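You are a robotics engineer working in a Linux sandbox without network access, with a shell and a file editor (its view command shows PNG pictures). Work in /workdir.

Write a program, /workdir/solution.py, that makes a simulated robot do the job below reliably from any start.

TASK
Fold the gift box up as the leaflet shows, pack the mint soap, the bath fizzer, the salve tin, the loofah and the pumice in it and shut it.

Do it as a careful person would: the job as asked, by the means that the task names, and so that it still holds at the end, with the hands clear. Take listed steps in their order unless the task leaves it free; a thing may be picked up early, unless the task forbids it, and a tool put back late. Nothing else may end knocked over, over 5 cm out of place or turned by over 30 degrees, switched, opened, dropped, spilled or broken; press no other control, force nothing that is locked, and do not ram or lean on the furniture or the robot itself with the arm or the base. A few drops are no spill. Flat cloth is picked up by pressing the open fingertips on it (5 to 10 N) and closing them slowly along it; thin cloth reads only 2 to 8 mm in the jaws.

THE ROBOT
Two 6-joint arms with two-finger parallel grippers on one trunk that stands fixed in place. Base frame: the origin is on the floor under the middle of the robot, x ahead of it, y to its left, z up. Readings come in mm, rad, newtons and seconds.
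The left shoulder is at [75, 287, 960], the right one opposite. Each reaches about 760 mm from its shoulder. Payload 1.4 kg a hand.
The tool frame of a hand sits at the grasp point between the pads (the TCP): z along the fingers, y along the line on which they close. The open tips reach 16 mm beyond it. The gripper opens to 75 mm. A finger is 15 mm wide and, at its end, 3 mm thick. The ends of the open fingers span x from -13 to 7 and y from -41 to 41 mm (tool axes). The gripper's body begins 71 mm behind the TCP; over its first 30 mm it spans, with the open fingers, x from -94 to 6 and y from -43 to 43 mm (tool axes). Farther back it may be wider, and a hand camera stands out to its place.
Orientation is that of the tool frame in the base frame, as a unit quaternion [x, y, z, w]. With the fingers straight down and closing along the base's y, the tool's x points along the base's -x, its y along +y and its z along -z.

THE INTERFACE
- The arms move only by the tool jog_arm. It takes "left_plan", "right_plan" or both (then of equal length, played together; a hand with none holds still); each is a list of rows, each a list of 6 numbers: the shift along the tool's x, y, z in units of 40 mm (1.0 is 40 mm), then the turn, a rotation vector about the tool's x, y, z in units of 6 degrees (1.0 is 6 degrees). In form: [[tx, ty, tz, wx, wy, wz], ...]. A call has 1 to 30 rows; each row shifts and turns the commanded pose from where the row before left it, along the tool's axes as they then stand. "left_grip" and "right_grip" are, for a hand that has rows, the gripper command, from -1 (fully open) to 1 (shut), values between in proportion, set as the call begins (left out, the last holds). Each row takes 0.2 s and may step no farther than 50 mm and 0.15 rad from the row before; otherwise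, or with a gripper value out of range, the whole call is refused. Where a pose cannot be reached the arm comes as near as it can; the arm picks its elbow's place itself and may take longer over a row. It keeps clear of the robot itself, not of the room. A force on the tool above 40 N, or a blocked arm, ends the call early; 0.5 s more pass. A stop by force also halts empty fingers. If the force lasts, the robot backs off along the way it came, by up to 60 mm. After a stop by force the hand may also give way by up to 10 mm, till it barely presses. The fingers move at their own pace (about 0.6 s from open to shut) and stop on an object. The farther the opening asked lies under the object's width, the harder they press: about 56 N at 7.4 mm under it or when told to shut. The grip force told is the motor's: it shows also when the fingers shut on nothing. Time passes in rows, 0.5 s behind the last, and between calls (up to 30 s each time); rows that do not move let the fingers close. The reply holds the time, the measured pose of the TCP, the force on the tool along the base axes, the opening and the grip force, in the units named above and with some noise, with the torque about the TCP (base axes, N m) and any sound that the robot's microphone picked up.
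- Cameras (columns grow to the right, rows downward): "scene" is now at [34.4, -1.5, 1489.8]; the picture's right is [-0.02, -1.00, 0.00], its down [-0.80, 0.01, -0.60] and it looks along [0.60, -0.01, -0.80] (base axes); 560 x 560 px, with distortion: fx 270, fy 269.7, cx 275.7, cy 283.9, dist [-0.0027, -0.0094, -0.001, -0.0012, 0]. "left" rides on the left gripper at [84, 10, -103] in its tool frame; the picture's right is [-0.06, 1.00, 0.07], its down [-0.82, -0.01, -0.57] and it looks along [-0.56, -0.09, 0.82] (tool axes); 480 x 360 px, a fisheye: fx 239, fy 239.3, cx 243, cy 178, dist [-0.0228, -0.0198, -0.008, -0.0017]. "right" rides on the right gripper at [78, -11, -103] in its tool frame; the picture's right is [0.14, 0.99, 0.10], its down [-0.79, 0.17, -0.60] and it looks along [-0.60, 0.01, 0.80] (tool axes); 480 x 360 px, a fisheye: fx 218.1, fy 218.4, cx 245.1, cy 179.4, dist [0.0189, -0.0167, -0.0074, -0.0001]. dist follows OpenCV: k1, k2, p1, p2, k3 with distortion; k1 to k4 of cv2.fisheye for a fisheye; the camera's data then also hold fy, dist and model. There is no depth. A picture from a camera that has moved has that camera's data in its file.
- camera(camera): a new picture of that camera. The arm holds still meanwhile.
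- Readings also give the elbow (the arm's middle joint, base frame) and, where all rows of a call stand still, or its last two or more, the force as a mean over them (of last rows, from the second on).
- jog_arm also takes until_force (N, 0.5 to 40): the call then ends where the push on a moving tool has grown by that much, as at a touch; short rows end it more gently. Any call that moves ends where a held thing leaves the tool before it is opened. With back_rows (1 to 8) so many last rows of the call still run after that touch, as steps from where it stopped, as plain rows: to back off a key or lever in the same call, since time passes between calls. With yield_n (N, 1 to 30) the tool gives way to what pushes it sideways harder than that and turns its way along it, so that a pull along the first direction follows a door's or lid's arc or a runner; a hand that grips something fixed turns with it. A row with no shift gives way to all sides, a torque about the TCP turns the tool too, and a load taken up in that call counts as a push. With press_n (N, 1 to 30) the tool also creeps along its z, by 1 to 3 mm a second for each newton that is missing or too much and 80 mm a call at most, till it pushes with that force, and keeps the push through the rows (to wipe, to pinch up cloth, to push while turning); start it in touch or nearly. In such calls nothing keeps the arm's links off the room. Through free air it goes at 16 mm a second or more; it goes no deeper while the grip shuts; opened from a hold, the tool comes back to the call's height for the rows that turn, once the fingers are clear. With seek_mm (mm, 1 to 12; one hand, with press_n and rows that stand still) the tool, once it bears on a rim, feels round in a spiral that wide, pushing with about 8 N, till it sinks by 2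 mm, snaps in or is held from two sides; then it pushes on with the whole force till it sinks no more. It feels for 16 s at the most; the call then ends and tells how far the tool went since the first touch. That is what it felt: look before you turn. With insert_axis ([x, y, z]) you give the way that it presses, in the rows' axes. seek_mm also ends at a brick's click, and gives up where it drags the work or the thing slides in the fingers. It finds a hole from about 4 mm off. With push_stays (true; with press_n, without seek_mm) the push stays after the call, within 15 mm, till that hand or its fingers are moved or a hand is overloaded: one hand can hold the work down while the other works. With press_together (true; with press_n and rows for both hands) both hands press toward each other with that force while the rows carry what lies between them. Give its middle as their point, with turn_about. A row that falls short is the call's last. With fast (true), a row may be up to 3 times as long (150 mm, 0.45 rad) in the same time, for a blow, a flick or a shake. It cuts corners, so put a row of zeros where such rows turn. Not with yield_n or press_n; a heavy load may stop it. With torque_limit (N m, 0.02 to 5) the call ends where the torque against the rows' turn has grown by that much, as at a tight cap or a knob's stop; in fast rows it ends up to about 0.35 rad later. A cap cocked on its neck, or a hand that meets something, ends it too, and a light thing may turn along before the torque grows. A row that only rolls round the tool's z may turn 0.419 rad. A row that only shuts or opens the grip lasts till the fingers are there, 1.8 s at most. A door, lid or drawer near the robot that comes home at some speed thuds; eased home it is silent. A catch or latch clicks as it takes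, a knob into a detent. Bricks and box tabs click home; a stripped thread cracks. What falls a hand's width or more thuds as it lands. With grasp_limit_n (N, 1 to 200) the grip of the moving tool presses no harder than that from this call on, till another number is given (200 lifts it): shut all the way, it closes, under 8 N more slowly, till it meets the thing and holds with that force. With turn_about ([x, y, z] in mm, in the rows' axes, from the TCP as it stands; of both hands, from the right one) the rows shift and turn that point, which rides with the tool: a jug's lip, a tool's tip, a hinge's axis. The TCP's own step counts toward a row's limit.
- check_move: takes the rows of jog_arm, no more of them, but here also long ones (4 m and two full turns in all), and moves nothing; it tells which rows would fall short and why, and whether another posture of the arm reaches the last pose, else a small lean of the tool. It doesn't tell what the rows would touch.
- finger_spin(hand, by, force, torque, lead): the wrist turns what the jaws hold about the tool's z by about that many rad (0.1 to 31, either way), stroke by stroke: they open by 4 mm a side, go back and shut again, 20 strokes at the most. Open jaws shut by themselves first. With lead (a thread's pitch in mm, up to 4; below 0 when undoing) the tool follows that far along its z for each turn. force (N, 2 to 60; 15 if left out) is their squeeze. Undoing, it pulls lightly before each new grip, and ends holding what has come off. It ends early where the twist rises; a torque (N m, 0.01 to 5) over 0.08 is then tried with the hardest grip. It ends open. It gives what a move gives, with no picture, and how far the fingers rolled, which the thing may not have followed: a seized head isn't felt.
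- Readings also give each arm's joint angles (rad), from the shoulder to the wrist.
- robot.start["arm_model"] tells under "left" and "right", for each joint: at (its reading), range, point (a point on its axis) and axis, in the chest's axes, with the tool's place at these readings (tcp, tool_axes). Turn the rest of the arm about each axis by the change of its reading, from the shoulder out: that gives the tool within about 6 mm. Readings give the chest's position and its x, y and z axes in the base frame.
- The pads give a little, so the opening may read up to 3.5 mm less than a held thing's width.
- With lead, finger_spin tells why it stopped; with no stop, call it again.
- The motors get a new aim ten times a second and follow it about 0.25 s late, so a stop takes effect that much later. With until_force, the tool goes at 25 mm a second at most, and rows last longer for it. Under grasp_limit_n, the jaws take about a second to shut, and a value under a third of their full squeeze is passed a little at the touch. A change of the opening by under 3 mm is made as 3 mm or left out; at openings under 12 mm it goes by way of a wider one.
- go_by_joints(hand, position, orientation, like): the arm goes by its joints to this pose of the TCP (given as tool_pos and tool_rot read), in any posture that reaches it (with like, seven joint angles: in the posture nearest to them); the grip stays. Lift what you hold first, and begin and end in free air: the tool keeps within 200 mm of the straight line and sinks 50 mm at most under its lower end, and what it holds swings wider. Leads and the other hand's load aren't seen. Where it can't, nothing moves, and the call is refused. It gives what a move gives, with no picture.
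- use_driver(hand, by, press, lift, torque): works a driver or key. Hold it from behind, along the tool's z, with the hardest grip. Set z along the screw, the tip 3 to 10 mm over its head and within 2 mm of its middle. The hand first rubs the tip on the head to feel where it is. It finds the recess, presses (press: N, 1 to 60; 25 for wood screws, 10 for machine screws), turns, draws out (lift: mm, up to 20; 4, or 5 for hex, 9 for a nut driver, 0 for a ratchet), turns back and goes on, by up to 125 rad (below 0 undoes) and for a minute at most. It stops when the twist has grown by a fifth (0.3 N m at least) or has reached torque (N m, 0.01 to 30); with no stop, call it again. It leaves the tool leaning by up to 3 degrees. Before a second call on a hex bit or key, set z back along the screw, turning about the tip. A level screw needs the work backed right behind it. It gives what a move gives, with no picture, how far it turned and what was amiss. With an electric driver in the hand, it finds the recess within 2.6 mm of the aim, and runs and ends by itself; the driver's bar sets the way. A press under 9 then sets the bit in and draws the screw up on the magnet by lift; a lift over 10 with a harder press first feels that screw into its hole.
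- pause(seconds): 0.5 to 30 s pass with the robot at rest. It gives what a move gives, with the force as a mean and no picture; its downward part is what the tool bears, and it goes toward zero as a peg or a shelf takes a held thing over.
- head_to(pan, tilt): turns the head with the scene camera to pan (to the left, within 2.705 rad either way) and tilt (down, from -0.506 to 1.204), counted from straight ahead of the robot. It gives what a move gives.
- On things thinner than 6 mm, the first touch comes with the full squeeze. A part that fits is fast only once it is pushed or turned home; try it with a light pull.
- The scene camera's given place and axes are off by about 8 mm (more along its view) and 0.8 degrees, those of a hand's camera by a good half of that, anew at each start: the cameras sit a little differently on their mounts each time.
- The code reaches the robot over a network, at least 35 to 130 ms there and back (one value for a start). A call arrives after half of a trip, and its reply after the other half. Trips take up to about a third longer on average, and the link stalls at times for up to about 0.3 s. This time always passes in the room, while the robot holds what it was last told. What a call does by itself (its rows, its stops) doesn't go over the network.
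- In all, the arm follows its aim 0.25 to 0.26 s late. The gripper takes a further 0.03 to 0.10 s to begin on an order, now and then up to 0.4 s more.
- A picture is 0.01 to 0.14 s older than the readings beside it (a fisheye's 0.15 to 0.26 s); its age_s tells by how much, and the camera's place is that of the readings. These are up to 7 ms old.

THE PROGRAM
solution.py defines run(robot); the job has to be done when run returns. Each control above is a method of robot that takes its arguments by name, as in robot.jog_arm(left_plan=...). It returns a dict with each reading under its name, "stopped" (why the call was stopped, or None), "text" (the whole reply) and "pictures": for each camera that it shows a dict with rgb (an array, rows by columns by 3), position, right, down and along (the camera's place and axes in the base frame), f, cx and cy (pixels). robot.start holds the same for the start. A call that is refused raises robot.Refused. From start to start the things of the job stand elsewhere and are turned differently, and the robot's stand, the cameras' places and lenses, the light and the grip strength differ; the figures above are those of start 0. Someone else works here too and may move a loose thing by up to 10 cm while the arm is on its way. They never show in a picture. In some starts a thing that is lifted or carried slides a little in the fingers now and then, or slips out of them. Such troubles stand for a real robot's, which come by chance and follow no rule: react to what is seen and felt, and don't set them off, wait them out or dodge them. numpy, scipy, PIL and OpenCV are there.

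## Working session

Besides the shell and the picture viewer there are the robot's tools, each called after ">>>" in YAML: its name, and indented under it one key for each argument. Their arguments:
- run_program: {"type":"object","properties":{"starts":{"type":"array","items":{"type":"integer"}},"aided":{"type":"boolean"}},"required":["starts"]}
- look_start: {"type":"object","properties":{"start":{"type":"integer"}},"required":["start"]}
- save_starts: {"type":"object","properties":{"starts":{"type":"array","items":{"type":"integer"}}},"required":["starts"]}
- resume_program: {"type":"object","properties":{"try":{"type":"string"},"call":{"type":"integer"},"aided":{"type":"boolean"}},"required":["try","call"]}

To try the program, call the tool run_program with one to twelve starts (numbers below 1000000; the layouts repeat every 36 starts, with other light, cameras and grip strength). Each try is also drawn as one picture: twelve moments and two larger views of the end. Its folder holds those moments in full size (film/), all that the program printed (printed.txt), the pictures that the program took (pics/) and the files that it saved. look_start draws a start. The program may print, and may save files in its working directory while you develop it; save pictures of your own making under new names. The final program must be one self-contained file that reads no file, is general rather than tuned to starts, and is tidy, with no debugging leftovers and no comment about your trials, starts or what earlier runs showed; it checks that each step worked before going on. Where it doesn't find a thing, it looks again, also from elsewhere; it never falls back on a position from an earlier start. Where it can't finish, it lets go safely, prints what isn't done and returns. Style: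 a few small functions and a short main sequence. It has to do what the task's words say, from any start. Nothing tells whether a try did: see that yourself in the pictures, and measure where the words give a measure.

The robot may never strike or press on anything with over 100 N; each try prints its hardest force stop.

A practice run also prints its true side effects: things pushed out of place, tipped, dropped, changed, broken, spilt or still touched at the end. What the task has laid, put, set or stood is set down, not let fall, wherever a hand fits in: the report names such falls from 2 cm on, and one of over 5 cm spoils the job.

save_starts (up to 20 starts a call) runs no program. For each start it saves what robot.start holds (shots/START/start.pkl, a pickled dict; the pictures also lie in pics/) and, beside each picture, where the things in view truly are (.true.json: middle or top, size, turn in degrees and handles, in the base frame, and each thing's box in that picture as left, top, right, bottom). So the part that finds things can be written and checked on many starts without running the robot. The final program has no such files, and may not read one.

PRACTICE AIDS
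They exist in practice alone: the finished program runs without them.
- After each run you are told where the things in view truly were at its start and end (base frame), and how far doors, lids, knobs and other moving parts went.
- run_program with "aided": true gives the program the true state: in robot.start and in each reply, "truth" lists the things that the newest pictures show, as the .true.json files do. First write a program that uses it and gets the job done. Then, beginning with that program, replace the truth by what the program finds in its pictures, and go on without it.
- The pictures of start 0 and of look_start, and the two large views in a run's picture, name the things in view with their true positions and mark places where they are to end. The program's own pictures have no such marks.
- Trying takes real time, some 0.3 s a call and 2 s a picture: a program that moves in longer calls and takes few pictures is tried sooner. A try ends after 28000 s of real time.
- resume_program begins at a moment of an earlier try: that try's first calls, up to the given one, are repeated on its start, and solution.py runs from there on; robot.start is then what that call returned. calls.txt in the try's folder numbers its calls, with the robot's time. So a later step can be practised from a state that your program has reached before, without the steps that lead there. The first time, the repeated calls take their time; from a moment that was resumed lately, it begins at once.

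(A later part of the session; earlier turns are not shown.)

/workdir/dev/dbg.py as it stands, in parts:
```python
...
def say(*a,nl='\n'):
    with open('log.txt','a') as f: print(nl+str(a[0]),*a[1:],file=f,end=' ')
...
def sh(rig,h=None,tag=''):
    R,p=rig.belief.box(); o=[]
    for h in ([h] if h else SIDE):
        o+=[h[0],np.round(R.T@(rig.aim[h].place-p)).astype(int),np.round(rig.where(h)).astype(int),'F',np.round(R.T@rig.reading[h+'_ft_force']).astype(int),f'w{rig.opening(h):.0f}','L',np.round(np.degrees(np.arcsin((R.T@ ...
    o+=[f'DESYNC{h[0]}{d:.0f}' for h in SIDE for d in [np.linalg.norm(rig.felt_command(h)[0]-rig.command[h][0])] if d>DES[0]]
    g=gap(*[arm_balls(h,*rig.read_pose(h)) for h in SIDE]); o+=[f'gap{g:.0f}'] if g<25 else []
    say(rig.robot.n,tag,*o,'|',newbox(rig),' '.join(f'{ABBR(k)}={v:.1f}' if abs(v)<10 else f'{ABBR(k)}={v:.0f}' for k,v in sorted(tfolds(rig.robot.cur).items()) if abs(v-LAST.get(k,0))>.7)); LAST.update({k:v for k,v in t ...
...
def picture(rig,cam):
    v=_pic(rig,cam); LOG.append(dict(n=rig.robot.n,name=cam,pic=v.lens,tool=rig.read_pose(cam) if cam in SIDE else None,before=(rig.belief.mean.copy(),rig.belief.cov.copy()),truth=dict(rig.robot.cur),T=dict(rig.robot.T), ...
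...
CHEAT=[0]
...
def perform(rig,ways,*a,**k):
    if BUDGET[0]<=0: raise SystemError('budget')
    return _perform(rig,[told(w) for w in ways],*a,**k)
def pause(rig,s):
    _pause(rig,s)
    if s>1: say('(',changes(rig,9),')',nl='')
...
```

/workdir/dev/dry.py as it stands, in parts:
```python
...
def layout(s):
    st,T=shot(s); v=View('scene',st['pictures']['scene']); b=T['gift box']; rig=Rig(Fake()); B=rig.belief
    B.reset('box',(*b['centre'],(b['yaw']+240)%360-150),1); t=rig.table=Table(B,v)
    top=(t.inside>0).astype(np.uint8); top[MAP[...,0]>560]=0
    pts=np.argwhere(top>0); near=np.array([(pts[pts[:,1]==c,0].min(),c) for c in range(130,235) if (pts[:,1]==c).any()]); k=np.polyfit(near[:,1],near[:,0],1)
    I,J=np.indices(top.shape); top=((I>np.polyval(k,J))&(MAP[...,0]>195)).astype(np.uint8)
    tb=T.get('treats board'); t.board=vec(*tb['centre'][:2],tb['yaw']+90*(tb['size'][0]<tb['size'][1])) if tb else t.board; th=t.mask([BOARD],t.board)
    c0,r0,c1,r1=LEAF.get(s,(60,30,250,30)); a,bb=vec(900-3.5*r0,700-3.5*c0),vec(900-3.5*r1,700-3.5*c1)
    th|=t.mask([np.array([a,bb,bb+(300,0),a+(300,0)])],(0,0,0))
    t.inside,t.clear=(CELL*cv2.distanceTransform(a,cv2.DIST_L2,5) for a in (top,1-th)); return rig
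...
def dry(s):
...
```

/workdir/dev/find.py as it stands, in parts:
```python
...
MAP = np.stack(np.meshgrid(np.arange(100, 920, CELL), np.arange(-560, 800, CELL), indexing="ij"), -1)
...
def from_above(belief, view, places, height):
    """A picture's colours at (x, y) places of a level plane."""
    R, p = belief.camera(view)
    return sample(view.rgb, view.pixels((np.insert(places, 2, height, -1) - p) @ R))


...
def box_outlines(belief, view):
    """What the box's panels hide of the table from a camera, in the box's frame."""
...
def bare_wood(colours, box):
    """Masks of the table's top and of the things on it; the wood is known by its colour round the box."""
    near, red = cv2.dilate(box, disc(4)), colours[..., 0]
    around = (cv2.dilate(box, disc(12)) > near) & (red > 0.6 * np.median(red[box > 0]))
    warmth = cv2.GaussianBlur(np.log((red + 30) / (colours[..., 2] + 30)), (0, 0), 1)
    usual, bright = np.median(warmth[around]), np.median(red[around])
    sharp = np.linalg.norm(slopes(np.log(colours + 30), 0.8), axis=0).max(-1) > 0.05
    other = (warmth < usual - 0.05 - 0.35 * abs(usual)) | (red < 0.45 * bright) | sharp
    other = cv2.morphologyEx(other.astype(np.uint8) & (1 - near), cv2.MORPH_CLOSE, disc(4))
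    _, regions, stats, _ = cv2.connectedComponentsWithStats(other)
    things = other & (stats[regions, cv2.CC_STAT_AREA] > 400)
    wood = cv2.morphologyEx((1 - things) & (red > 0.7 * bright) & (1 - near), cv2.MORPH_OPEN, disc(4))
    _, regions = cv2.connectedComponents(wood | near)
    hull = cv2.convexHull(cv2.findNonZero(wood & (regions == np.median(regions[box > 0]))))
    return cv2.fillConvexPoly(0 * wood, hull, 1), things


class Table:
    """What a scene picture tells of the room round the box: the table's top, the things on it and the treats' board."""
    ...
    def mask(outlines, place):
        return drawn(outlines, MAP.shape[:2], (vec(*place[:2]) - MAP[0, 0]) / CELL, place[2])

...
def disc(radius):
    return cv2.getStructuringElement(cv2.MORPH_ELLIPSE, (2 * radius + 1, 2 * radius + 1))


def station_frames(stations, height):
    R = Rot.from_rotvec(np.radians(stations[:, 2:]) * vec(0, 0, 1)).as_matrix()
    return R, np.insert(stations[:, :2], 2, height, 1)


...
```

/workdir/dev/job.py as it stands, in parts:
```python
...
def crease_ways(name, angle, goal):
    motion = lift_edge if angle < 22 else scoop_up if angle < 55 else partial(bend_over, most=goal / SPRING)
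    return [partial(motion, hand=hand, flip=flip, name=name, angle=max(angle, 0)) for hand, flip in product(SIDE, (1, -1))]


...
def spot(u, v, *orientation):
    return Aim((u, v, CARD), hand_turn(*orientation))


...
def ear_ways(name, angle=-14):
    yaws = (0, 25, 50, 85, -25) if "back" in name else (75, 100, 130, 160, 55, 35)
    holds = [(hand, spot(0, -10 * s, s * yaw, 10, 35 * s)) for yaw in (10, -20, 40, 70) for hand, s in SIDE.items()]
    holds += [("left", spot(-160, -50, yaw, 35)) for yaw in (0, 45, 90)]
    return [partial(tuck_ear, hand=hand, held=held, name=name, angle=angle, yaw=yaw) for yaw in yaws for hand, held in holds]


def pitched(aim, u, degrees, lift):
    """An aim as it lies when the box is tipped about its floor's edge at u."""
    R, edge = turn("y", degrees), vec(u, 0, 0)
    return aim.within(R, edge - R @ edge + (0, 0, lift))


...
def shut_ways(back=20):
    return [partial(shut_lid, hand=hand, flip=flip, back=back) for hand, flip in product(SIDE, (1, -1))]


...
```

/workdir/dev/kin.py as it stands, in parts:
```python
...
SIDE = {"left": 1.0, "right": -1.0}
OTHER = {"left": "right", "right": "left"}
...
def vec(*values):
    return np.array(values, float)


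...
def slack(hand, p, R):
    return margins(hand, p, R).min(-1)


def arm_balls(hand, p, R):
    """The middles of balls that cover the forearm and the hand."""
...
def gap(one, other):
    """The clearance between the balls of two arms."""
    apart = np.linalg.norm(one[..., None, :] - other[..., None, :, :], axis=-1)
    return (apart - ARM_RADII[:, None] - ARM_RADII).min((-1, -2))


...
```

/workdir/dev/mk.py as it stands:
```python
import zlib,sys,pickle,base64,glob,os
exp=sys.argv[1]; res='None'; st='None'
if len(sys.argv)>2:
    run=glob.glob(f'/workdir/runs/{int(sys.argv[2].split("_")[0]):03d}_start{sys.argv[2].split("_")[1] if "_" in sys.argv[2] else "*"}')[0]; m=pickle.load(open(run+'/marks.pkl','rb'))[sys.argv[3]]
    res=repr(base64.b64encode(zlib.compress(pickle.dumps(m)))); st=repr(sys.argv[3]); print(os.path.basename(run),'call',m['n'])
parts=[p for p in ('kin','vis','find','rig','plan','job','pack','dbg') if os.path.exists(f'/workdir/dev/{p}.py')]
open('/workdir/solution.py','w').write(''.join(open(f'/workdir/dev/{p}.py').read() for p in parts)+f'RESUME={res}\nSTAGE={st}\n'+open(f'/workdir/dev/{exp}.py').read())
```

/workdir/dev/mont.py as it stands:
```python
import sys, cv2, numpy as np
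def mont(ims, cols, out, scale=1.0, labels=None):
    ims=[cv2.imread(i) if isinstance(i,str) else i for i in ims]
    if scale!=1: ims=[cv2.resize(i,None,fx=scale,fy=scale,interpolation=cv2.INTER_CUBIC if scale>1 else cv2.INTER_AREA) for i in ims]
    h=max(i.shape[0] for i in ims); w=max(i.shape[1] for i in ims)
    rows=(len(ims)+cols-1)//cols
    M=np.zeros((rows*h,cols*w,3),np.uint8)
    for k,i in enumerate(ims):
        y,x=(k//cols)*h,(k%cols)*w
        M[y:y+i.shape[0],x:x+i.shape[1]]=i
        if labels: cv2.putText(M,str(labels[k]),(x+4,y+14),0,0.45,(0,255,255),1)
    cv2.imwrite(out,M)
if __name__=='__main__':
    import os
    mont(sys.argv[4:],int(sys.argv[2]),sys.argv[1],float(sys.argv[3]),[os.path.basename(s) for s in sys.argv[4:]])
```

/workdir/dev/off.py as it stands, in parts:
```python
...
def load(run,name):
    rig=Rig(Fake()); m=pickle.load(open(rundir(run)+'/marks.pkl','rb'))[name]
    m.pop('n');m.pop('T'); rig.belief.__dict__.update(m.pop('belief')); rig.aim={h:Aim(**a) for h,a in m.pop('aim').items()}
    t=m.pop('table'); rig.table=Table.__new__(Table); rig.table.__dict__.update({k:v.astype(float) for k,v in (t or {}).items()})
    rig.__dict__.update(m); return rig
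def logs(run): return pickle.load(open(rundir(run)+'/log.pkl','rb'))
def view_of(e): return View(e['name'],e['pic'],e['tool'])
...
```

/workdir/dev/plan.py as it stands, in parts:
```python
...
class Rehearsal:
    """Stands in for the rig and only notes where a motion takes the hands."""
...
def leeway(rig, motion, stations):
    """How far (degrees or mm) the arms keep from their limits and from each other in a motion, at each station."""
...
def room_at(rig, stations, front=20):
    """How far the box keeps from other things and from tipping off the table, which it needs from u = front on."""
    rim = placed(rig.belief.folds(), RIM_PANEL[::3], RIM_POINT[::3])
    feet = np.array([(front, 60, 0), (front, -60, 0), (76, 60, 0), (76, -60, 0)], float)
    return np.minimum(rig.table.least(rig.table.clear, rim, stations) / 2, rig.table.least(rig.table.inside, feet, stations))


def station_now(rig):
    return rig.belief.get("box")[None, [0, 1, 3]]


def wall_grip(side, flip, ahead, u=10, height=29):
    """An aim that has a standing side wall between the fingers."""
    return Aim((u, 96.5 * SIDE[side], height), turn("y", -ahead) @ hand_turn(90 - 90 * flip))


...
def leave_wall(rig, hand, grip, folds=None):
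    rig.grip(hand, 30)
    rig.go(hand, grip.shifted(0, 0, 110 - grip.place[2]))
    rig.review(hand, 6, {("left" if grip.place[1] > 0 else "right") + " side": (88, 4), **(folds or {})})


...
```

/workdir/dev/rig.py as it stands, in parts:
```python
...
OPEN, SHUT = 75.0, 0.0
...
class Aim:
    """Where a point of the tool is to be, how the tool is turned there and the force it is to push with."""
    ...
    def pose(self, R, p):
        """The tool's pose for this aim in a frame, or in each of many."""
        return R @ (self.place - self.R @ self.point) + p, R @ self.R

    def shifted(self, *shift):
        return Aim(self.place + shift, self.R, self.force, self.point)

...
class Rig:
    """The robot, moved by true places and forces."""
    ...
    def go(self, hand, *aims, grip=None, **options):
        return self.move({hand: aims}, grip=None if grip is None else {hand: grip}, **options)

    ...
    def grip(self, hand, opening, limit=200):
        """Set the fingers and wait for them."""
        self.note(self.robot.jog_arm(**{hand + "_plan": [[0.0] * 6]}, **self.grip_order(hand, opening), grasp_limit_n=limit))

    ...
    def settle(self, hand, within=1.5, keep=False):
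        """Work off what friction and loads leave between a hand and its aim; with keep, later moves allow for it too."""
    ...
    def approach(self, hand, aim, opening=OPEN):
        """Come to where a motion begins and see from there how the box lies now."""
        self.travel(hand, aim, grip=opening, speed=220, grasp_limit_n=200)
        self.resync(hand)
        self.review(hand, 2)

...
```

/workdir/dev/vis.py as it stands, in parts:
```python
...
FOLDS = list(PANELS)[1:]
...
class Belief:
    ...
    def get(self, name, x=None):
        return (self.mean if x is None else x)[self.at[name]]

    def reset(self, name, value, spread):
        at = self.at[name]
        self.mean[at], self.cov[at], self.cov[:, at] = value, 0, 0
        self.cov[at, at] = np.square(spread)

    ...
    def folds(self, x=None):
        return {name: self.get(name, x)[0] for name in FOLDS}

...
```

>>> run_program:
  starts: [14,22,7]
  aided: true

```text
start 14: the program ran to its end; ended at 1075 s after 703 calls; force stops 0; side effects: none; picture: runs/088_start14/film.png
truly, at the start (base frame, mm): gift box middle [448.0, 93.0, 742.0], turned -102.0 degrees; mint soap middle [311.0, -315.0, 760.0], turned 122.0 degrees; gift box inside top [450.0, 93.0, 744.0], turned -102.0 degrees; bath fizzer middle [267.0, -259.0, 761.0], turned -169.0 degrees; salve tin middle [352.0, -253.0, 760.0], turned -32.0 degrees; loofah middle [316.0, -189.0, 762.0]; pumice middle [378.0, -155.0, 760.0], turned -165.0 degrees; gift box right front ear middle [323.0, -4.0, 742.0], turned to -0.0 degrees (shut 90.0, open 0.0); treats board middle [339.0, -226.0, 745.0], turned 135.0 degrees; gift box inner wall middle [295.0, 126.0, 742.0], turned to -0.0 degrees (shut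 90.0, open 0.0); gift box wall top middle [322.0, 120.0, 742.0], turned to -0.0 degrees (shut 90.0, open 0.0); gift box front wall middle [349.0, 115.0, 742.0], turned to -0.0 degrees (shut 90.0, open 0.0); gift box right side middle [423.0, -25.0, 742.0], turned to 0.0 degrees (shut 90.0, open 0.0); gift box right back ear middle [521.0, -46.0, 742.0], turned to 0.0 degrees (shut 90.0, open 0.0); gift box left front ear middle [374.0, 233.0, 742.0], turned to -0.0 degrees (shut 90.0, open 0.0); gift box back wall middle [547.0, 72.0, 742.0], turned to -0.0 degrees (shut 90.0, open 0.0)
truly, at the end (base frame, mm): gift box middle [339.0, 68.0, 742.0], turned -2.0 degrees; mint soap middle [382.0, 29.0, 754.0], turned -30.0 degrees; gift box inside top [339.0, 70.0, 744.0], turned -2.0 degrees; bath fizzer middle [290.0, 62.0, 756.0], turned 100.0 degrees; salve tin middle [331.0, 24.0, 754.0], turned -33.0 degrees; loofah middle [381.0, 77.0, 757.0]; pumice middle [280.0, 22.0, 754.0], turned -170.0 degrees; treats board middle [339.0, -226.0, 745.0], turned 135.0 degrees; gift box lid middle [342.0, 178.0, 832.0], turned to 76.4 degrees (shut 90.0, open 0.0); gift box left lid wing middle [250.0, 162.0, 832.0], turned to 90.6 degrees (shut 90.0, open 0.0); gift box lid flap middle [341.0, 146.0, 906.0], turned to 71.8 degrees (shut 90.0, open 0.0); gift box back wall middle [342.0, 167.0, 752.0], turned to 23.1 degrees (shut 90.0, open 0.0)
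truly, parts that move: gift box right front ear turns from 90 (shut) to 0 (open) degrees: -0 at the start, -27.8 to 153 on the way, 89.6 at the end; gift box inner wall turns from 90 (shut) to 0 (open) degrees: -0 at the start, -0 to 108.4 on the way, 101.8 at the end; gift box wall top turns from 90 (shut) to 0 (open) degrees: -0 at the start, -0 to 98.2 on the way, 77.1 at the end; gift box front wall turns from 90 (shut) to 0 (open) degrees: -0 at the start, -0 to 90.6 on the way, 89.6 at the end; gift box right side turns from 90 (shut) to 0 (open) degrees: 0 at the start, 0 to 147.8 on the way, 88.4 at the end; gift box right back ear turns from 90 (shut) to 0 (open) degrees: 0 at the start, -27.8 to 142.8 on the way, 103.6 at the end; gift box left front ear turns from 90 (shut) to 0 (open) degrees: -0 at the start, -27.8 to 150.5 on the way, 89.9 at the end; gift box back wall turns from 90 (shut) to 0 (open) degrees: -0 at the start, -2 to 42.4 on the way, 23.1 at the end

start 22: the program ran to its end; ended at 42 s after 25 calls; force stops 0; side effects: none; picture: runs/088_start22/film.png
truly, at the start (base frame, mm): gift box middle [274.0, 236.0, 743.0], turned 36.0 degrees; mint soap middle [291.0, -101.0, 762.0], turned -48.0 degrees; gift box inside top [273.0, 237.0, 745.0], turned 36.0 degrees; bath fizzer middle [365.0, -128.0, 762.0], turned -24.0 degrees; salve tin middle [307.0, -30.0, 761.0], turned 136.0 degrees; loofah middle [357.0, -64.0, 762.0]; pumice middle [436.0, -64.0, 762.0], turned -21.0 degrees; treats board middle [362.0, -78.0, 746.0], turned 86.0 degrees; gift box front wall middle [333.0, 154.0, 743.0], turned to -0.0 degrees (shut 90.0, open 0.0); gift box wall top middle [350.0, 131.0, 743.0], turned to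 -0.0 degrees (shut 90.0, open 0.0); gift box inner wall middle [366.0, 109.0, 743.0], turned to -0.0 degrees (shut 90.0, open 0.0); gift box left front ear middle [236.0, 82.0, 743.0], turned to -0.0 degrees (shut 90.0, open 0.0); gift box left side middle [176.0, 164.0, 743.0], turned to 0.0 degrees (shut 90.0, open 0.0); gift box right front ear middle [432.0, 224.0, 743.0], turned to -0.0 degrees (shut 90.0, open 0.0); gift box right side middle [372.0, 307.0, 743.0], turned to -0.0 degrees (shut 90.0, open 0.0); gift box back wall middle [214.0, 318.0, 743.0], turned to -0.0 degrees (shut 90.0, open 0.0)
truly, at the end (base frame, mm): gift box middle [274.0, 236.0, 743.0], turned 36.0 degrees; mint soap middle [291.0, -101.0, 762.0], turned -48.0 degrees; gift box inside top [273.0, 237.0, 745.0], turned 36.0 degrees; bath fizzer middle [365.0, -128.0, 762.0], turned -24.0 degrees; salve tin middle [307.0, -30.0, 761.0], turned 136.0 degrees; loofah middle [357.0, -64.0, 762.0]; pumice middle [436.0, -64.0, 762.0], turned -21.0 degrees; gift box right lid wing middle [245.0, 463.0, 743.0], turned to 0.0 degrees (shut 90.0, open 0.0); gift box right back ear middle [312.0, 388.0, 743.0], turned to 0.0 degrees (shut 90.0, open 0.0); gift box lid middle [158.0, 395.0, 743.0], turned to -0.0 degrees (shut 90.0, open 0.0); gift box back wall middle [214.0, 318.0, 743.0], turned to -0.0 degrees (shut 90.0, open 0.0); gift box right side middle [372.0, 307.0, 743.0], turned to -0.0 degrees (shut 90.0, open 0.0); gift box right front ear middle [432.0, 224.0, 743.0], turned to -0.0 degrees (shut 90.0, open 0.0); gift box left side middle [176.0, 164.0, 743.0], turned to 0.0 degrees (shut 90.0, open 0.0)
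truly, parts that move: gift box front wall turns from 90 (shut) to 0 (open) degrees: -0 at the start, -0 to -0 on the way, -0 at the end; gift box wall top turns from 90 (shut) to 0 (open) degrees: -0 at the start, -0 to -0 on the way, -0 at the end; gift box inner wall turns from 90 (shut) to 0 (open) degrees: -0 at the start, -0 to -0 on the way, -0 at the end; gift box left front ear turns from 90 (shut) to 0 (open) degrees: -0 at the start, -0 to -0 on the way, -0 at the end; gift box left side turns from 90 (shut) to 0 (open) degrees: 0 at the start, 0 to 0 on the way, 0 at the end; gift box right front ear turns from 90 (shut) to 0 (open) degrees: -0 at the start, -0 to -0 on the way, -0 at the end; gift box right side turns from 90 (shut) to 0 (open) degrees: -0 at the start, -0 to -0 on the way, -0 at the end; gift box back wall turns from 90 (shut) to 0 (open) degrees: -0 at the start, -0 to -0 on the way, -0 at the end

start 7: the program ran to its end; ended at 315 s after 213 calls; force stops 0; side effects: none; picture: runs/088_start7/film.png
truly, at the start (base frame, mm): gift box middle [358.0, 343.0, 747.0], turned -76.0 degrees; mint soap middle [372.0, 74.0, 764.0], turned 19.0 degrees; gift box inside top [359.0, 344.0, 748.0], turned -76.0 degrees; bath fizzer middle [480.0, 27.0, 765.0], turned -118.0 degrees; salve tin middle [456.0, 83.0, 764.0], turned 66.0 degrees; loofah middle [397.0, 4.0, 766.0]; pumice middle [442.0, -61.0, 765.0], turned 137.0 degrees; gift box right front ear middle [287.0, 202.0, 747.0], turned to -0.0 degrees (shut 90.0, open 0.0); gift box front wall middle [259.0, 320.0, 747.0], turned to -0.0 degrees (shut 90.0, open 0.0); gift box right side middle [386.0, 226.0, 747.0], turned to 0.0 degrees (shut 90.0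, open 0.0); gift box wall top middle [232.0, 313.0, 747.0], turned to -0.0 degrees (shut 90.0, open 0.0); gift box inner wall middle [206.0, 307.0, 747.0], turned to -0.0 degrees (shut 90.0, open 0.0); gift box right back ear middle [484.0, 249.0, 747.0], turned to 0.0 degrees (shut 90.0, open 0.0); gift box back wall middle [456.0, 367.0, 747.0], turned to -0.0 degrees (shut 90.0, open 0.0); gift box left front ear middle [230.0, 437.0, 747.0], turned to -0.0 degrees (shut 90.0, open 0.0); gift box left side middle [329.0, 461.0, 747.0], turned to 0.0 degrees (shut 90.0, open 0.0)
truly, at the end (base frame, mm): gift box middle [348.0, 323.0, 747.0], turned -50.0 degrees; mint soap middle [372.0, 74.0, 764.0], turned 19.0 degrees; gift box inside top [349.0, 324.0, 748.0], turned -50.0 degrees; bath fizzer middle [480.0, 27.0, 765.0], turned -118.0 degrees; salve tin middle [456.0, 83.0, 764.0], turned 66.0 degrees; loofah middle [397.0, 4.0, 766.0]; pumice middle [442.0, -61.0, 765.0], turned 137.0 degrees; gift box left side middle [285.0, 397.0, 771.0], turned to 88.4 degrees (shut 90.0, open 0.0); gift box left back ear middle [361.0, 425.0, 772.0], turned to 84.1 degrees (shut 90.0, open 0.0); gift box left lid wing middle [429.0, 537.0, 747.0], turned to 0.1 degrees (shut 90.0, open 0.0); gift box left front ear middle [203.0, 337.0, 771.0], turned to -13.2 degrees (shut 90.0, open 0.0); gift box back wall middle [425.0, 388.0, 747.0], turned to -0.0 degrees (shut 90.0, open 0.0); gift box lid middle [498.0, 450.0, 747.0], turned to 0.0 degrees (shut 90.0, open 0.0); gift box right back ear middle [447.0, 316.0, 772.0], turned to 94.3 degrees (shut 90.0, open 0.0); gift box front wall middle [270.0, 258.0, 747.0], turned to 0.0 degrees (shut 90.0, open 0.0);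 gift box wall top middle [249.0, 240.0, 747.0], turned to -0.2 degrees (shut 90.0, open 0.0)
truly, parts that move: gift box right front ear turns from 90 (shut) to 0 (open) degrees: -0 at the start, -28.7 to 0.2 on the way, -13.4 at the end; gift box front wall turns from 90 (shut) to 0 (open) degrees: -0 at the start, -0.1 to 0.7 on the way, 0 at the end; gift box right side turns from 90 (shut) to 0 (open) degrees: 0 at the start, 0 to 148.4 on the way, 88.4 at the end; gift box wall top turns from 90 (shut) to 0 (open) degrees: -0 at the start, -0.2 to 0.2 on the way, -0.2 at the end; gift box inner wall turns from 90 (shut) to 0 (open) degrees: -0 at the start, -0 to 0.2 on the way, 0.2 at the end; gift box right back ear turns from 90 (shut) to 0 (open) degrees: 0 at the start, -29.3 to 164.8 on the way, 94.3 at the end; gift box back wall turns from 90 (shut) to 0 (open) degrees: -0 at the start, -0.9 to -0 on the way, -0 at the end; gift box left front ear turns from 90 (shut) to 0 (open) degrees: -0 at the start, -28.3 to -0 on the way, -13.2 at the end
```

```bash
cd /workdir && dev/L 3 150 | grep -v -E " (lift|scoop|bend) |mark"
```

```text
##### 088_start14

17 see R #4 0.87 0.3s [449.1 100.4 740.8 -11.9] err [0 -7 0] -0.1 
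20 see R #5 0.85 0.4s [449.3 100.4 740.4 -11.9] err [0 -8 0] -0.1 
23 see R #6 0.64 0.9s [449.3 100.3 740.7 -11.9] err [0 -7 0] -0.1 
69 carry L L [449 86 -12] > [408 115 -30] 
157 carry L L [419 111 -29] > [336 115 -20] 
171 tuck R R back ear 25 (rbe=143 rs=79) -> rbe=81 rs=88 
191 tuck L L back ear 25 (lbe=147) -> lbe=83 
211 tuck L L front ear 100 (lfe=150 ls=78) -> lfe=86 ls=88 
231 carry L L [335 114 -20] > [432 96 10] 
244 tuck R R front ear 55 (rfe=153) -> rfe=87 
265 tip L front (front=37) -> front=18 
282 roll L 10 (front=82) 
 ~~ 308 heard click, click -> front=90 inner=99 lfe=90 rfe=90 top=80 
315 carry L L [429 91 6] > [240 229 -20] 
503 carry L L [250 227 -20] > [312 229 80] 
547 tip L back (back=23) -> back=5 rs=91 
562 carry L R [300 207 79] > [336 96 90] 
582 take R [-406 21 9] 53x35 y30 s0.87 lean0 mint [-3 -2 10] y32 put [-29 -52] [-5 1 -3] y62 
602 take R [-246 -48 9] 53x35 y110 s0.76 lean0 pumi [-3 0 10] y105 put [-29 52] [-8 -1 -3] y115 
621 take L [-277 16 9] 51x51 y90 s0.92 lean8 loof [-5 -2 12] y90 put [39 -48] [-5 -1 -4] y90 
640 take R [-350 63 9] 44x44 y90 s0.93 lean0 bath [-2 0 11] y101 put [35 56] [-6 -2 -1] y11 
657 take R [-345 -21 9] 44x44 y90 s0.93 lean0 salv [-2 -1 10] y58 put [-21 0] [-6 -1 -3] y58 
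673 shut L (back=42 lbe=172 lw=127 lid=122 rw=127) -> inner=102 lw=91 lid=76 rs=88 rw=90 top=77 

##### 088_start22

4 see scene #0 0.85 0.2s [287.4 242.6 742.6 126.4] err [3 15 -1] -0.4 
23 see R #6 0.90 0.2s [282.2 238.2 741.3 126.8] err [3 8 0] -0.8 
END there is no room to work on the box 

##### 088_start7

20 see R #5 0.55 0.8s [351.8 345.6 741.9 13.2] err [5 -4 4] 0.8 
144 carry L R [358 339 12] > [264 286 60] 
159 tuck L R back ear 85 (rbe=165 rs=78) -> rbe=94 rs=88 
179 carry L R [264 281 59] > [336 324 40] 
193 tuck L L back ear 25 (lbe=148) -> lbe=84 
END there is no room to work on the box 
```

```bash
cd /workdir && cat > dev/tab.py <<'E'
exec(open('/workdir/dev/off.py').read())
ims=[]
for r in sys.argv[1:]:
    rig=load(r,'survey'); v=view_of(logs(r)[0]); t=rig.table=Table(rig.belief,v)
    im=from_above(rig.belief,v,MAP,rig.belief.get('box')[2])[...,::-1].astype(np.uint8).copy()
    for m,c in ((t.inside>0,(255,0,0)),(t.clear==0,(0,0,255))): cv2.drawContours(im,cv2.findContours(m.astype(np.uint8),cv2.RETR_LIST,cv2.CHAIN_APPROX_NONE)[0],-1,c,1)
    ims.append(cv2.resize(im[::-1,::-1],None,fx=1.3,fy=1.3)); print(r,room_at(rig,station_now(rig)),[[round(max(leeway(rig,w,station_now(rig))[0] for w in crease_ways(n+' side',a,90))) for a in (0,18,30)] for n in SIDE])
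mont(ims,3,'/tmp/a.png',1,sys.argv[1:])
E
python3 dev/tab.py 88_22 88_7 88_14
```

```text
88_22 [0.] [[-5, -5, -5], [20, 20, 20]]
88_7 [10.] [[20, 20, 20], [20, 20, 20]]
88_14 [10.8] [[20, 20, 20], [-8, -5, -9]]
```

View /tmp/a.png

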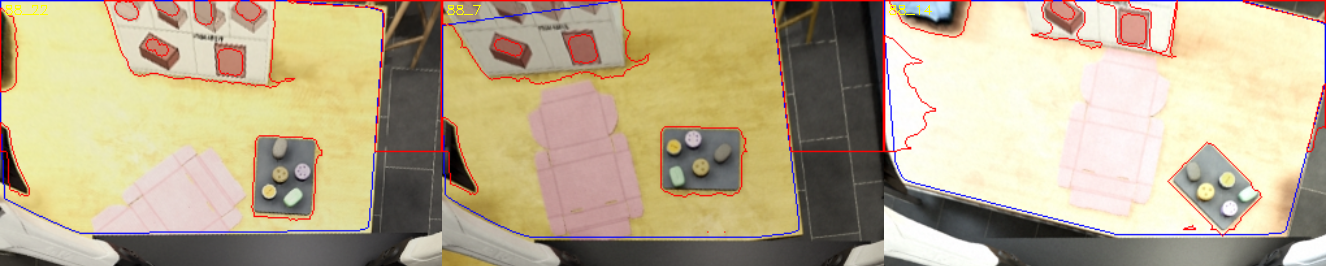

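```bash
cd /workdir && python3 - <<'E'
s=open('dev/find.py').read()
s=s.replace("cv2.findNonZero(wood & (regions == np.median(regions[box > 0])))","cv2.findNonZero(box | wood & (regions == np.median(regions[box > 0])))")
open('dev/find.py','w').write(s)
s=open('dev/dry.py').read()
s=s.replace("    tb=T.get(","    top=cv2.fillConvexPoly(top,cv2.convexHull(cv2.findNonZero(top|t.mask(box_outlines(B,v),station_now(rig)[0]))),1)\n    tb=T.get(")
s=s.replace("vec(900-3.5*r0,700-3.5*c0),vec(900-3.5*r1,700-3.5*c1)","vec(888-3.5*r0,700-3.5*c0),vec(888-3.5*r1,700-3.5*c1)").replace("    c0,r0,c1,r1=","    th=cv2.dilate(th,disc(1)); c0,r0,c1,r1=")
open('dev/dry.py','w').write(s)
E
cat > /tmp/g5.py <<'E'
exec(open('/workdir/dev/dry.py').read().split("if __name__")[0])
ST=np.array(list(product(range(240,481,12),range(20,401,19),range(-40,111,10))),float)
def aims(hand,way):
    sc=Rehearsal(way).scenes; return [s[hand] for b,s in zip(sc,sc[1:]) if hand in s and s[hand] is not b.get(hand)]
LS=(5,7,22,23,32,12,24,21); free={}
for s in LS:
    rig=layout(s)
    for k in FOLDS:
        if 'side' in k: rig.belief.reset(k,88,0)
    free[s]=room_at(rig,ST)>3
R,p=station_frames(ST,740); rng=np.random.default_rng(0)
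H=[]
while len(H)<500:
    o=(int(rng.integers(-8,9)*15),int(rng.integers(-1,5)*10),int(rng.integers(-4,5)*9)); uv=[(0,0),(0,0),(-160,-60),(-160,60),(180,-70),(180,70)][rng.integers(6)]
    if np.hypot(*o[1:])<=42: H.append((uv,o))
HS={}
for hand in SIDE:
    for k,(uv,o) in enumerate(H):
        h=spot(*uv,*o); HS[hand,k]=np.minimum(slack(hand,*h.pose(R,p)),slack(hand,*h.shifted(0,0,90).pose(R,p)))>7
out={}
for n in ('left front ear','right front ear'):
    for hand in SIDE:
        for yaw in (35,55,75,100,130,160):
            A=aims(hand,partial(tuck_ear,hand=hand,held=spot(0,0),name=n,angle=-14,yaw=yaw)); l=leeway(rig,lambda r:r.go(hand,*A),ST)>7
            c=[int((l&free[s]).sum()) for s in LS]
            if sum(c)==0: continue
            print(n,hand,yaw,c)
            for k,(uv,o) in enumerate(H):
                ix=np.nonzero(l&HS[OTHER[hand],k]&np.any(list(free.values()),0))[0]
                if not len(ix): continue
                hb=arm_balls(OTHER[hand],*spot(*uv,*o).pose(R[ix],p[ix]))
                for a in A[1::2]:
                    ok=gap(hb,arm_balls(hand,*a.pose(R[ix],p[ix])))>7; ix,hb=ix[ok],hb[ok]
                    if not len(ix): break
                out.setdefault((n,hand,k),np.zeros(len(ST),bool))[ix]=True
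    have=np.max([leeway(rig,w,ST) for w in ear_ways(n)],0)>7; cnt=lambda m:np.array([(m&free[s]).sum() for s in LS]); print('have',cnt(have))
    for _ in range(4):
        key=max((k for k in out if k[0]==n),key=lambda k:np.log(1+cnt(have|out[k])).sum()); have|=out[key]; print('  +',key[1],H[key[2]],cnt(have))
E
time OMP_NUM_THREADS=1 python3 /tmp/g5.py
```

```text
left front ear left 35 [8, 29, 84, 88, 16, 25, 68, 342]
left front ear left 55 [8, 95, 113, 117, 19, 33, 216, 554]
left front ear left 75 [15, 164, 116, 105, 36, 79, 255, 622]
left front ear left 100 [35, 141, 131, 124, 78, 92, 186, 493]
left front ear left 130 [107, 98, 198, 273, 183, 113, 107, 418]
left front ear left 160 [95, 43, 144, 204, 122, 81, 36, 161]
left front ear right 35 [0, 0, 0, 15, 0, 0, 0, 2]
left front ear right 55 [0, 0, 0, 4, 0, 0, 0, 7]
left front ear right 75 [0, 0, 0, 0, 0, 0, 0, 5]
have [  5   5  23  54  16   9  18 138]
  + left ((180, -70), (0, 20, 36)) [ 55  38 136 148 111  84  25 312]
  + left ((-160, -60), (-75, 20, 36)) [ 61  66 240 270 130 109  91 482]
  + left ((-160, -60), (60, 40, 9)) [ 61  96 251 281 130 110 168 709]
  + left ((-160, -60), (-30, 30, 27)) [ 61 104 271 302 130 117 176 734]
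right front ear left 35 [196, 246, 262, 260, 206, 233, 265, 411]
right front ear left 55 [358, 437, 550, 524, 466, 510, 593, 835]
right front ear left 75 [469, 638, 806, 750, 675, 801, 898, 1267]
right front ear left 100 [449, 702, 795, 747, 688, 827, 839, 1115]
right front ear left 130 [510, 751, 833, 813, 773, 879, 797, 963]
right front ear left 160 [31, 25, 56, 55, 77, 47, 0, 4]
right front ear right 35 [0, 0, 0, 0, 0, 0, 0, 66]
right front ear right 55 [0, 0, 0, 0, 0, 2, 1, 133]
right front ear right 75 [0, 0, 8, 4, 20, 24, 23, 234]
right front ear right 100 [0, 1, 0, 3, 21, 13, 17, 139]
right front ear right 130 [0, 0, 0, 0, 5, 1, 0, 7]
have [  0   1   8   7  28  29  27 241]
  + left ((-160, -60), (30, 30, -27)) [302 234 401 386 454 400 290 582]
  + left ((-160, -60), (-75, 20, 36)) [374 285 507 491 541 482 381 697]
  + left ((-160, 60), (45, 10, -18)) [399 307 532 516 566 507 404 722]
  + left ((-160, 60), (60, 40, 0)) [399 320 538 521 566 510 423 741]
real	0m44.543s
user	0m43.719s
sys	0m0.355s
```

```bash
cd /workdir && python3 - <<'E'
s=open('dev/job.py').read()
s=s.replace('''    holds = [(hand, spot(0, -10 * s, s * yaw, 10, 35 * s)) for yaw in (10, -20, 40, 70) for hand, s in SIDE.items()]
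    holds += [("left", spot(-160, -50, yaw, 35)) for yaw in (0, 45, 90)]
''','''    holds = [(hand, spot(0, -10 * s, s * yaw, 10, 35 * s)) for yaw in (10, -20, 50) for hand, s in SIDE.items()]
    holds += [("left", spot(-160, -60, *turned)) for turned in ((0, 35), (60, 38, 9), (30, 30, -27), (-75, 20, 36))]
    holds += [("left", spot(180, -70, 0, 20, 36))]
''')
open('dev/job.py','w').write(s)
E
cat > dev/e2.py <<'E'
def main(rig):
    CHEAT[0]=1; LAST['off']=rig.off; VERB[0]=0; DES[0]=80
    ws=shut_ways(rig.belief.folds()['back']); sc=[leeway(rig,w,station_now(rig))[0]-0.01*k for k,w in enumerate(ws)]; w=ws[int(np.argmax(sc))]
    _go=Rig.go; n=[0]
    def go(rig,hand,*aims,**k):
        if k.get('speed')!=80: return _go(rig,hand,*aims,**k)
        for a in aims:
            _go(rig,hand,a,**k); rig.picture('scene'); sh(rig,hand); n[0]+=1
            if n[0]==4: raise SystemError('x')
    Rig.go=go
    w(rig)
E
python3 dev/mk.py e2 88_14 pack
```

```text
088_start14 call 673
```

>>> resume_program:
  try: "088_start14"
  call: 673
  aided: true

```text
start 14: the program ran to its end; ended at 1045 s after 24 calls; force stops 0; side effects: gb front is still touched; gb inner is still touched; gb lid is still touched; picture: runs/089_start14/film.png
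truly, at the start (base frame, mm): gift box middle [448.0, 93.0, 742.0], turned -102.0 degrees; mint soap middle [311.0, -315.0, 760.0], turned 122.0 degrees; gift box inside top [450.0, 93.0, 744.0], turned -102.0 degrees; bath fizzer middle [267.0, -259.0, 761.0], turned -169.0 degrees; salve tin middle [352.0, -253.0, 760.0], turned -32.0 degrees; loofah middle [316.0, -189.0, 762.0]; pumice middle [378.0, -155.0, 760.0], turned -165.0 degrees; gift box right front ear middle [323.0, -4.0, 742.0], turned to -0.0 degrees (shut 90.0, open 0.0); treats board middle [339.0, -226.0, 745.0], turned 135.0 degrees; gift box inner wall middle [295.0, 126.0, 742.0], turned to -0.0 degrees (shut 90.0, open 0.0); gift box wall top middle [322.0, 120.0, 742.0], turned to -0.0 degrees (shut 90.0, open 0.0); gift box front wall middle [349.0, 115.0, 742.0], turned to -0.0 degrees (shut 90.0, open 0.0); gift box right side middle [423.0, -25.0, 742.0], turned to 0.0 degrees (shut 90.0, open 0.0); gift box right back ear middle [521.0, -46.0, 742.0], turned to 0.0 degrees (shut 90.0, open 0.0); gift box left front ear middle [374.0, 233.0, 742.0], turned to -0.0 degrees (shut 90.0, open 0.0); gift box back wall middle [547.0, 72.0, 742.0], turned to -0.0 degrees (shut 90.0, open 0.0)
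truly, at the end (base frame, mm): gift box middle [338.0, 89.0, 753.0], turned -1.0 degrees; mint soap middle [382.0, 54.0, 760.0], turned -28.0 degrees; gift box inside top [338.0, 91.0, 755.0], turned -1.0 degrees; bath fizzer middle [278.0, 117.0, 770.0], turned 100.0 degrees; salve tin middle [332.0, 61.0, 761.0], turned -32.0 degrees; loofah middle [381.0, 121.0, 772.0]; pumice middle [279.0, 53.0, 760.0], turned -156.0 degrees; gift box wall top middle [337.0, 10.0, 792.0], turned to 80.4 degrees (shut 90.0, open 0.0); gift box front wall middle [337.0, 10.0, 767.0], turned to 89.5 degrees (shut 90.0, open 0.0); gift box inner wall middle [337.0, 17.0, 769.0], turned to 98.6 degrees (shut 90.0, open 0.0); gift box lid flap middle [339.0, 184.0, 939.0], turned to 71.8 degrees (shut 90.0, open 0.0); gift box lid middle [339.0, 205.0, 862.0], turned to 58.3 degrees (shut 90.0, open 0.0); gift box right front ear middle [405.0, 12.0, 768.0], turned to 89.6 degrees (shut 90.0, open 0.0); gift box left front ear middle [269.0, 14.0, 768.0], turned to 89.9 degrees (shut 90.0, open 0.0); gift box left lid wing middle [247.0, 187.0, 864.0], turned to 90.2 degrees (shut 90.0, open 0.0); gift box right side middle [435.0, 85.0, 777.0], turned to 89.1 degrees (shut 90.0, open 0.0)
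truly, parts that move: gift box right front ear turns from 90 (shut) to 0 (open) degrees: -0 at the start, -27.8 to 153 on the way, 89.6 at the end; gift box inner wall turns from 90 (shut) to 0 (open) degrees: -0 at the start, -0 to 108.4 on the way, 98.6 at the end; gift box wall top turns from 90 (shut) to 0 (open) degrees: -0 at the start, -0 to 98.2 on the way, 80.4 at the end; gift box front wall turns from 90 (shut) to 0 (open) degrees: -0 at the start, -0 to 90.6 on the way, 89.5 at the end; gift box right side turns from 90 (shut) to 0 (open) degrees: 0 at the start, 0 to 147.8 on the way, 89.1 at the end; gift box right back ear turns from 90 (shut) to 0 (open) degrees: 0 at the start, -27.8 to 142.8 on the way, 80.7 at the end; gift box left front ear turns from 90 (shut) to 0 (open) degrees: -0 at the start, -27.8 to 150.5 on the way, 89.9 at the end; gift box back wall turns from 90 (shut) to 0 (open) degrees: -0 at the start, -2 to 23.2 on the way, 5.2 at the end
```

```bash
cd /workdir && dev/L 1 200
```

```text
##### 089_start14

688 l [267 0 34] [266 2 35] F [3 -1 0] w0 L [-23 -10] | [-3 -7 0] -0.1 flap=73 front=90 inner=99 lfe=90 lw=90 lid=13 rfe=90 rs=91 top=80 
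691 l [236 0 112] [231 5 110] F [1 1 -1] w0 L [-23 -9] | [-4 -8 1] -1.1 flap=72 lid=24 rs=90 
694 l [175 0 168] [169 4 167] F [1 -1 0] w0 L [-24 -9] | [-4 -8 7] -1.1 tilt5 lid=42 rw=90 
697 l [123 0 169] [119 1 168] F [1 0 0] w0 L [-23 -10] | [-5 -8 11] -1.1 tilt8 lid=58 
END x 
```

```bash
cd /workdir; cat > dev/e2.py <<'E'
def main(rig):
    CHEAT[0]=1; LAST['off']=rig.off; VERB[0]=0; DES[0]=80
    def tip2(rig,hand,grip,degrees,lift):
        u=76.5
        rig.approach(hand, grip.shifted(0, 0, 110 - grip.place[2]), 38)
        rig.go(hand, grip.shifted(0, 0, 60 - grip.place[2])); rig.settle(hand, 3)
        rig.go(hand, grip.shifted(0,0,6)); rig.grip(hand,14); rig.go(hand, Aim(grip.place,grip.R,(0,0,-4)))
        rig.grip(hand, SHUT); rig.go(hand,grip)
        for share in (0.2, 0.45, 0.7, 1):
            rig.go(hand, pitched(grip, u, share * degrees, lift), speed=60)
            if isinstance(rig,Rig): rig.picture('scene'); sh(rig,hand); say(rig.reading[hand+'_grasp_force'],nl='')
        rig.pause(8)
        rig.go(hand, pitched(grip, u, degrees / 2, lift / 2), grip)
        leave_wall(rig, hand, grip)
    ws=[partial(tip2,hand=h,grip=wall_grip(s,1,l,-22,3),degrees=78,lift=6) for l in (36,28) for h in SIDE for s in SIDE]
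    say([round(leeway(rig,w,station_now(rig))[0]) for w in ws])
    perform(rig,ws,front=20)
E
python3 dev/mk.py e2 88_14 flap
```

```text
088_start14 call 547
```

>>> resume_program:
  try: "088_start14"
  call: 547
  aided: true

```text
start 14: the program ran to its end; ended at 842 s after 28 calls; force stops 0; side effects: none; picture: runs/090_start14/film.png
truly, at the start (base frame, mm): gift box middle [448.0, 93.0, 742.0], turned -102.0 degrees; mint soap middle [311.0, -315.0, 760.0], turned 122.0 degrees; gift box inside top [450.0, 93.0, 744.0], turned -102.0 degrees; bath fizzer middle [267.0, -259.0, 761.0], turned -169.0 degrees; salve tin middle [352.0, -253.0, 760.0], turned -32.0 degrees; loofah middle [316.0, -189.0, 762.0]; pumice middle [378.0, -155.0, 760.0], turned -165.0 degrees; gift box right front ear middle [323.0, -4.0, 742.0], turned to -0.0 degrees (shut 90.0, open 0.0); treats board middle [339.0, -226.0, 745.0], turned 135.0 degrees; gift box inner wall middle [295.0, 126.0, 742.0], turned to -0.0 degrees (shut 90.0, open 0.0); gift box wall top middle [322.0, 120.0, 742.0], turned to -0.0 degrees (shut 90.0, open 0.0); gift box front wall middle [349.0, 115.0, 742.0], turned to -0.0 degrees (shut 90.0, open 0.0); gift box right side middle [423.0, -25.0, 742.0], turned to 0.0 degrees (shut 90.0, open 0.0); gift box right back ear middle [521.0, -46.0, 742.0], turned to 0.0 degrees (shut 90.0, open 0.0); gift box left front ear middle [374.0, 233.0, 742.0], turned to -0.0 degrees (shut 90.0, open 0.0); gift box back wall middle [547.0, 72.0, 742.0], turned to -0.0 degrees (shut 90.0, open 0.0)
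truly, at the end (base frame, mm): gift box middle [309.0, 205.0, 742.0], turned -12.0 degrees; mint soap middle [311.0, -315.0, 760.0], turned 122.0 degrees; gift box inside top [309.0, 207.0, 744.0], turned -12.0 degrees; bath fizzer middle [267.0, -259.0, 761.0], turned -169.0 degrees; salve tin middle [352.0, -253.0, 760.0], turned -32.0 degrees; loofah middle [316.0, -189.0, 762.0]; pumice middle [378.0, -155.0, 760.0], turned -165.0 degrees; gift box right side middle [403.0, 185.0, 767.0], turned to 90.5 degrees (shut 90.0, open 0.0); gift box wall top middle [294.0, 133.0, 792.0], turned to 80.3 degrees (shut 90.0, open 0.0); gift box inner wall middle [294.0, 137.0, 768.0], turned to 98.8 degrees (shut 90.0, open 0.0); gift box front wall middle [293.0, 130.0, 767.0], turned to 89.5 degrees (shut 90.0, open 0.0); gift box right back ear middle [393.0, 266.0, 767.0], turned to 80.7 degrees (shut 90.0, open 0.0); gift box back wall middle [330.0, 304.0, 747.0], turned to 9.6 degrees (shut 90.0, open 0.0); gift box left side middle [214.0, 225.0, 767.0], turned to 88.6 degrees (shut 90.0, open 0.0); gift box left back ear middle [257.0, 295.0, 768.0], turned to 82.7 degrees (shut 90.0, open 0.0); gift box right lid wing middle [439.0, 371.0, 792.0], turned to 90.3 degrees (shut 90.0, open 0.0)
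truly, parts that move: gift box right front ear turns from 90 (shut) to 0 (open) degrees: -0 at the start, -27.8 to 153 on the way, 89.6 at the end; gift box inner wall turns from 90 (shut) to 0 (open) degrees: -0 at the start, -0 to 108.4 on the way, 98.8 at the end; gift box wall top turns from 90 (shut) to 0 (open) degrees: -0 at the start, -0 to 98.2 on the way, 80.3 at the end; gift box front wall turns from 90 (shut) to 0 (open) degrees: -0 at the start, -0 to 90.6 on the way, 89.5 at the end; gift box right side turns from 90 (shut) to 0 (open) degrees: 0 at the start, 0 to 147.8 on the way, 90.5 at the end; gift box right back ear turns from 90 (shut) to 0 (open) degrees: 0 at the start, -27.8 to 142.8 on the way, 80.7 at the end; gift box left front ear turns from 90 (shut) to 0 (open) degrees: -0 at the start, -27.8 to 150.5 on the way, 89.9 at the end; gift box back wall turns from 90 (shut) to 0 (open) degrees: -0 at the start, -2 to 33.4 on the way, 9.6 at the end
```

```bash
cd /workdir && dev/L 1 200
```

```text
##### 090_start14

[-20, 1, -16, -11, -13, 7, -13, -30] 
547 tip2 L 
560 l [-18 -97 35] [-15 -99 36] F [-1 -1 0] w2 L [14 0] | [6 -4 22] -1.1 tilt13 back=9.0 front=90 inner=99 lfe=90 ls=90 rbe=80 rfe=90 rs=91 top=80 60.0 
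563 l [-2 -96 65] [-1 -99 70] F [-1 0 3] w2 L [-5 0] | [15 -4 48] -1.1 tilt30 back=18 ls=88 rbe=82 rs=90 59.8 
566 l [22 -97 88] [19 -99 100] F [-2 1 4] w2 L [-26 -1] | [29 -4 72] -0.1 tilt44 back=21 rbe=82 59.9 
569 l [59 -97 103] [51 -100 129] F [-2 -1 6] w2 L [-52 -1] | [52 -6 94] 0.9 tilt61 back=28 rbe=84 rw=90 59.9 (flap=72 lbe=75 lw=90) -> back=10 rbe=81 
```

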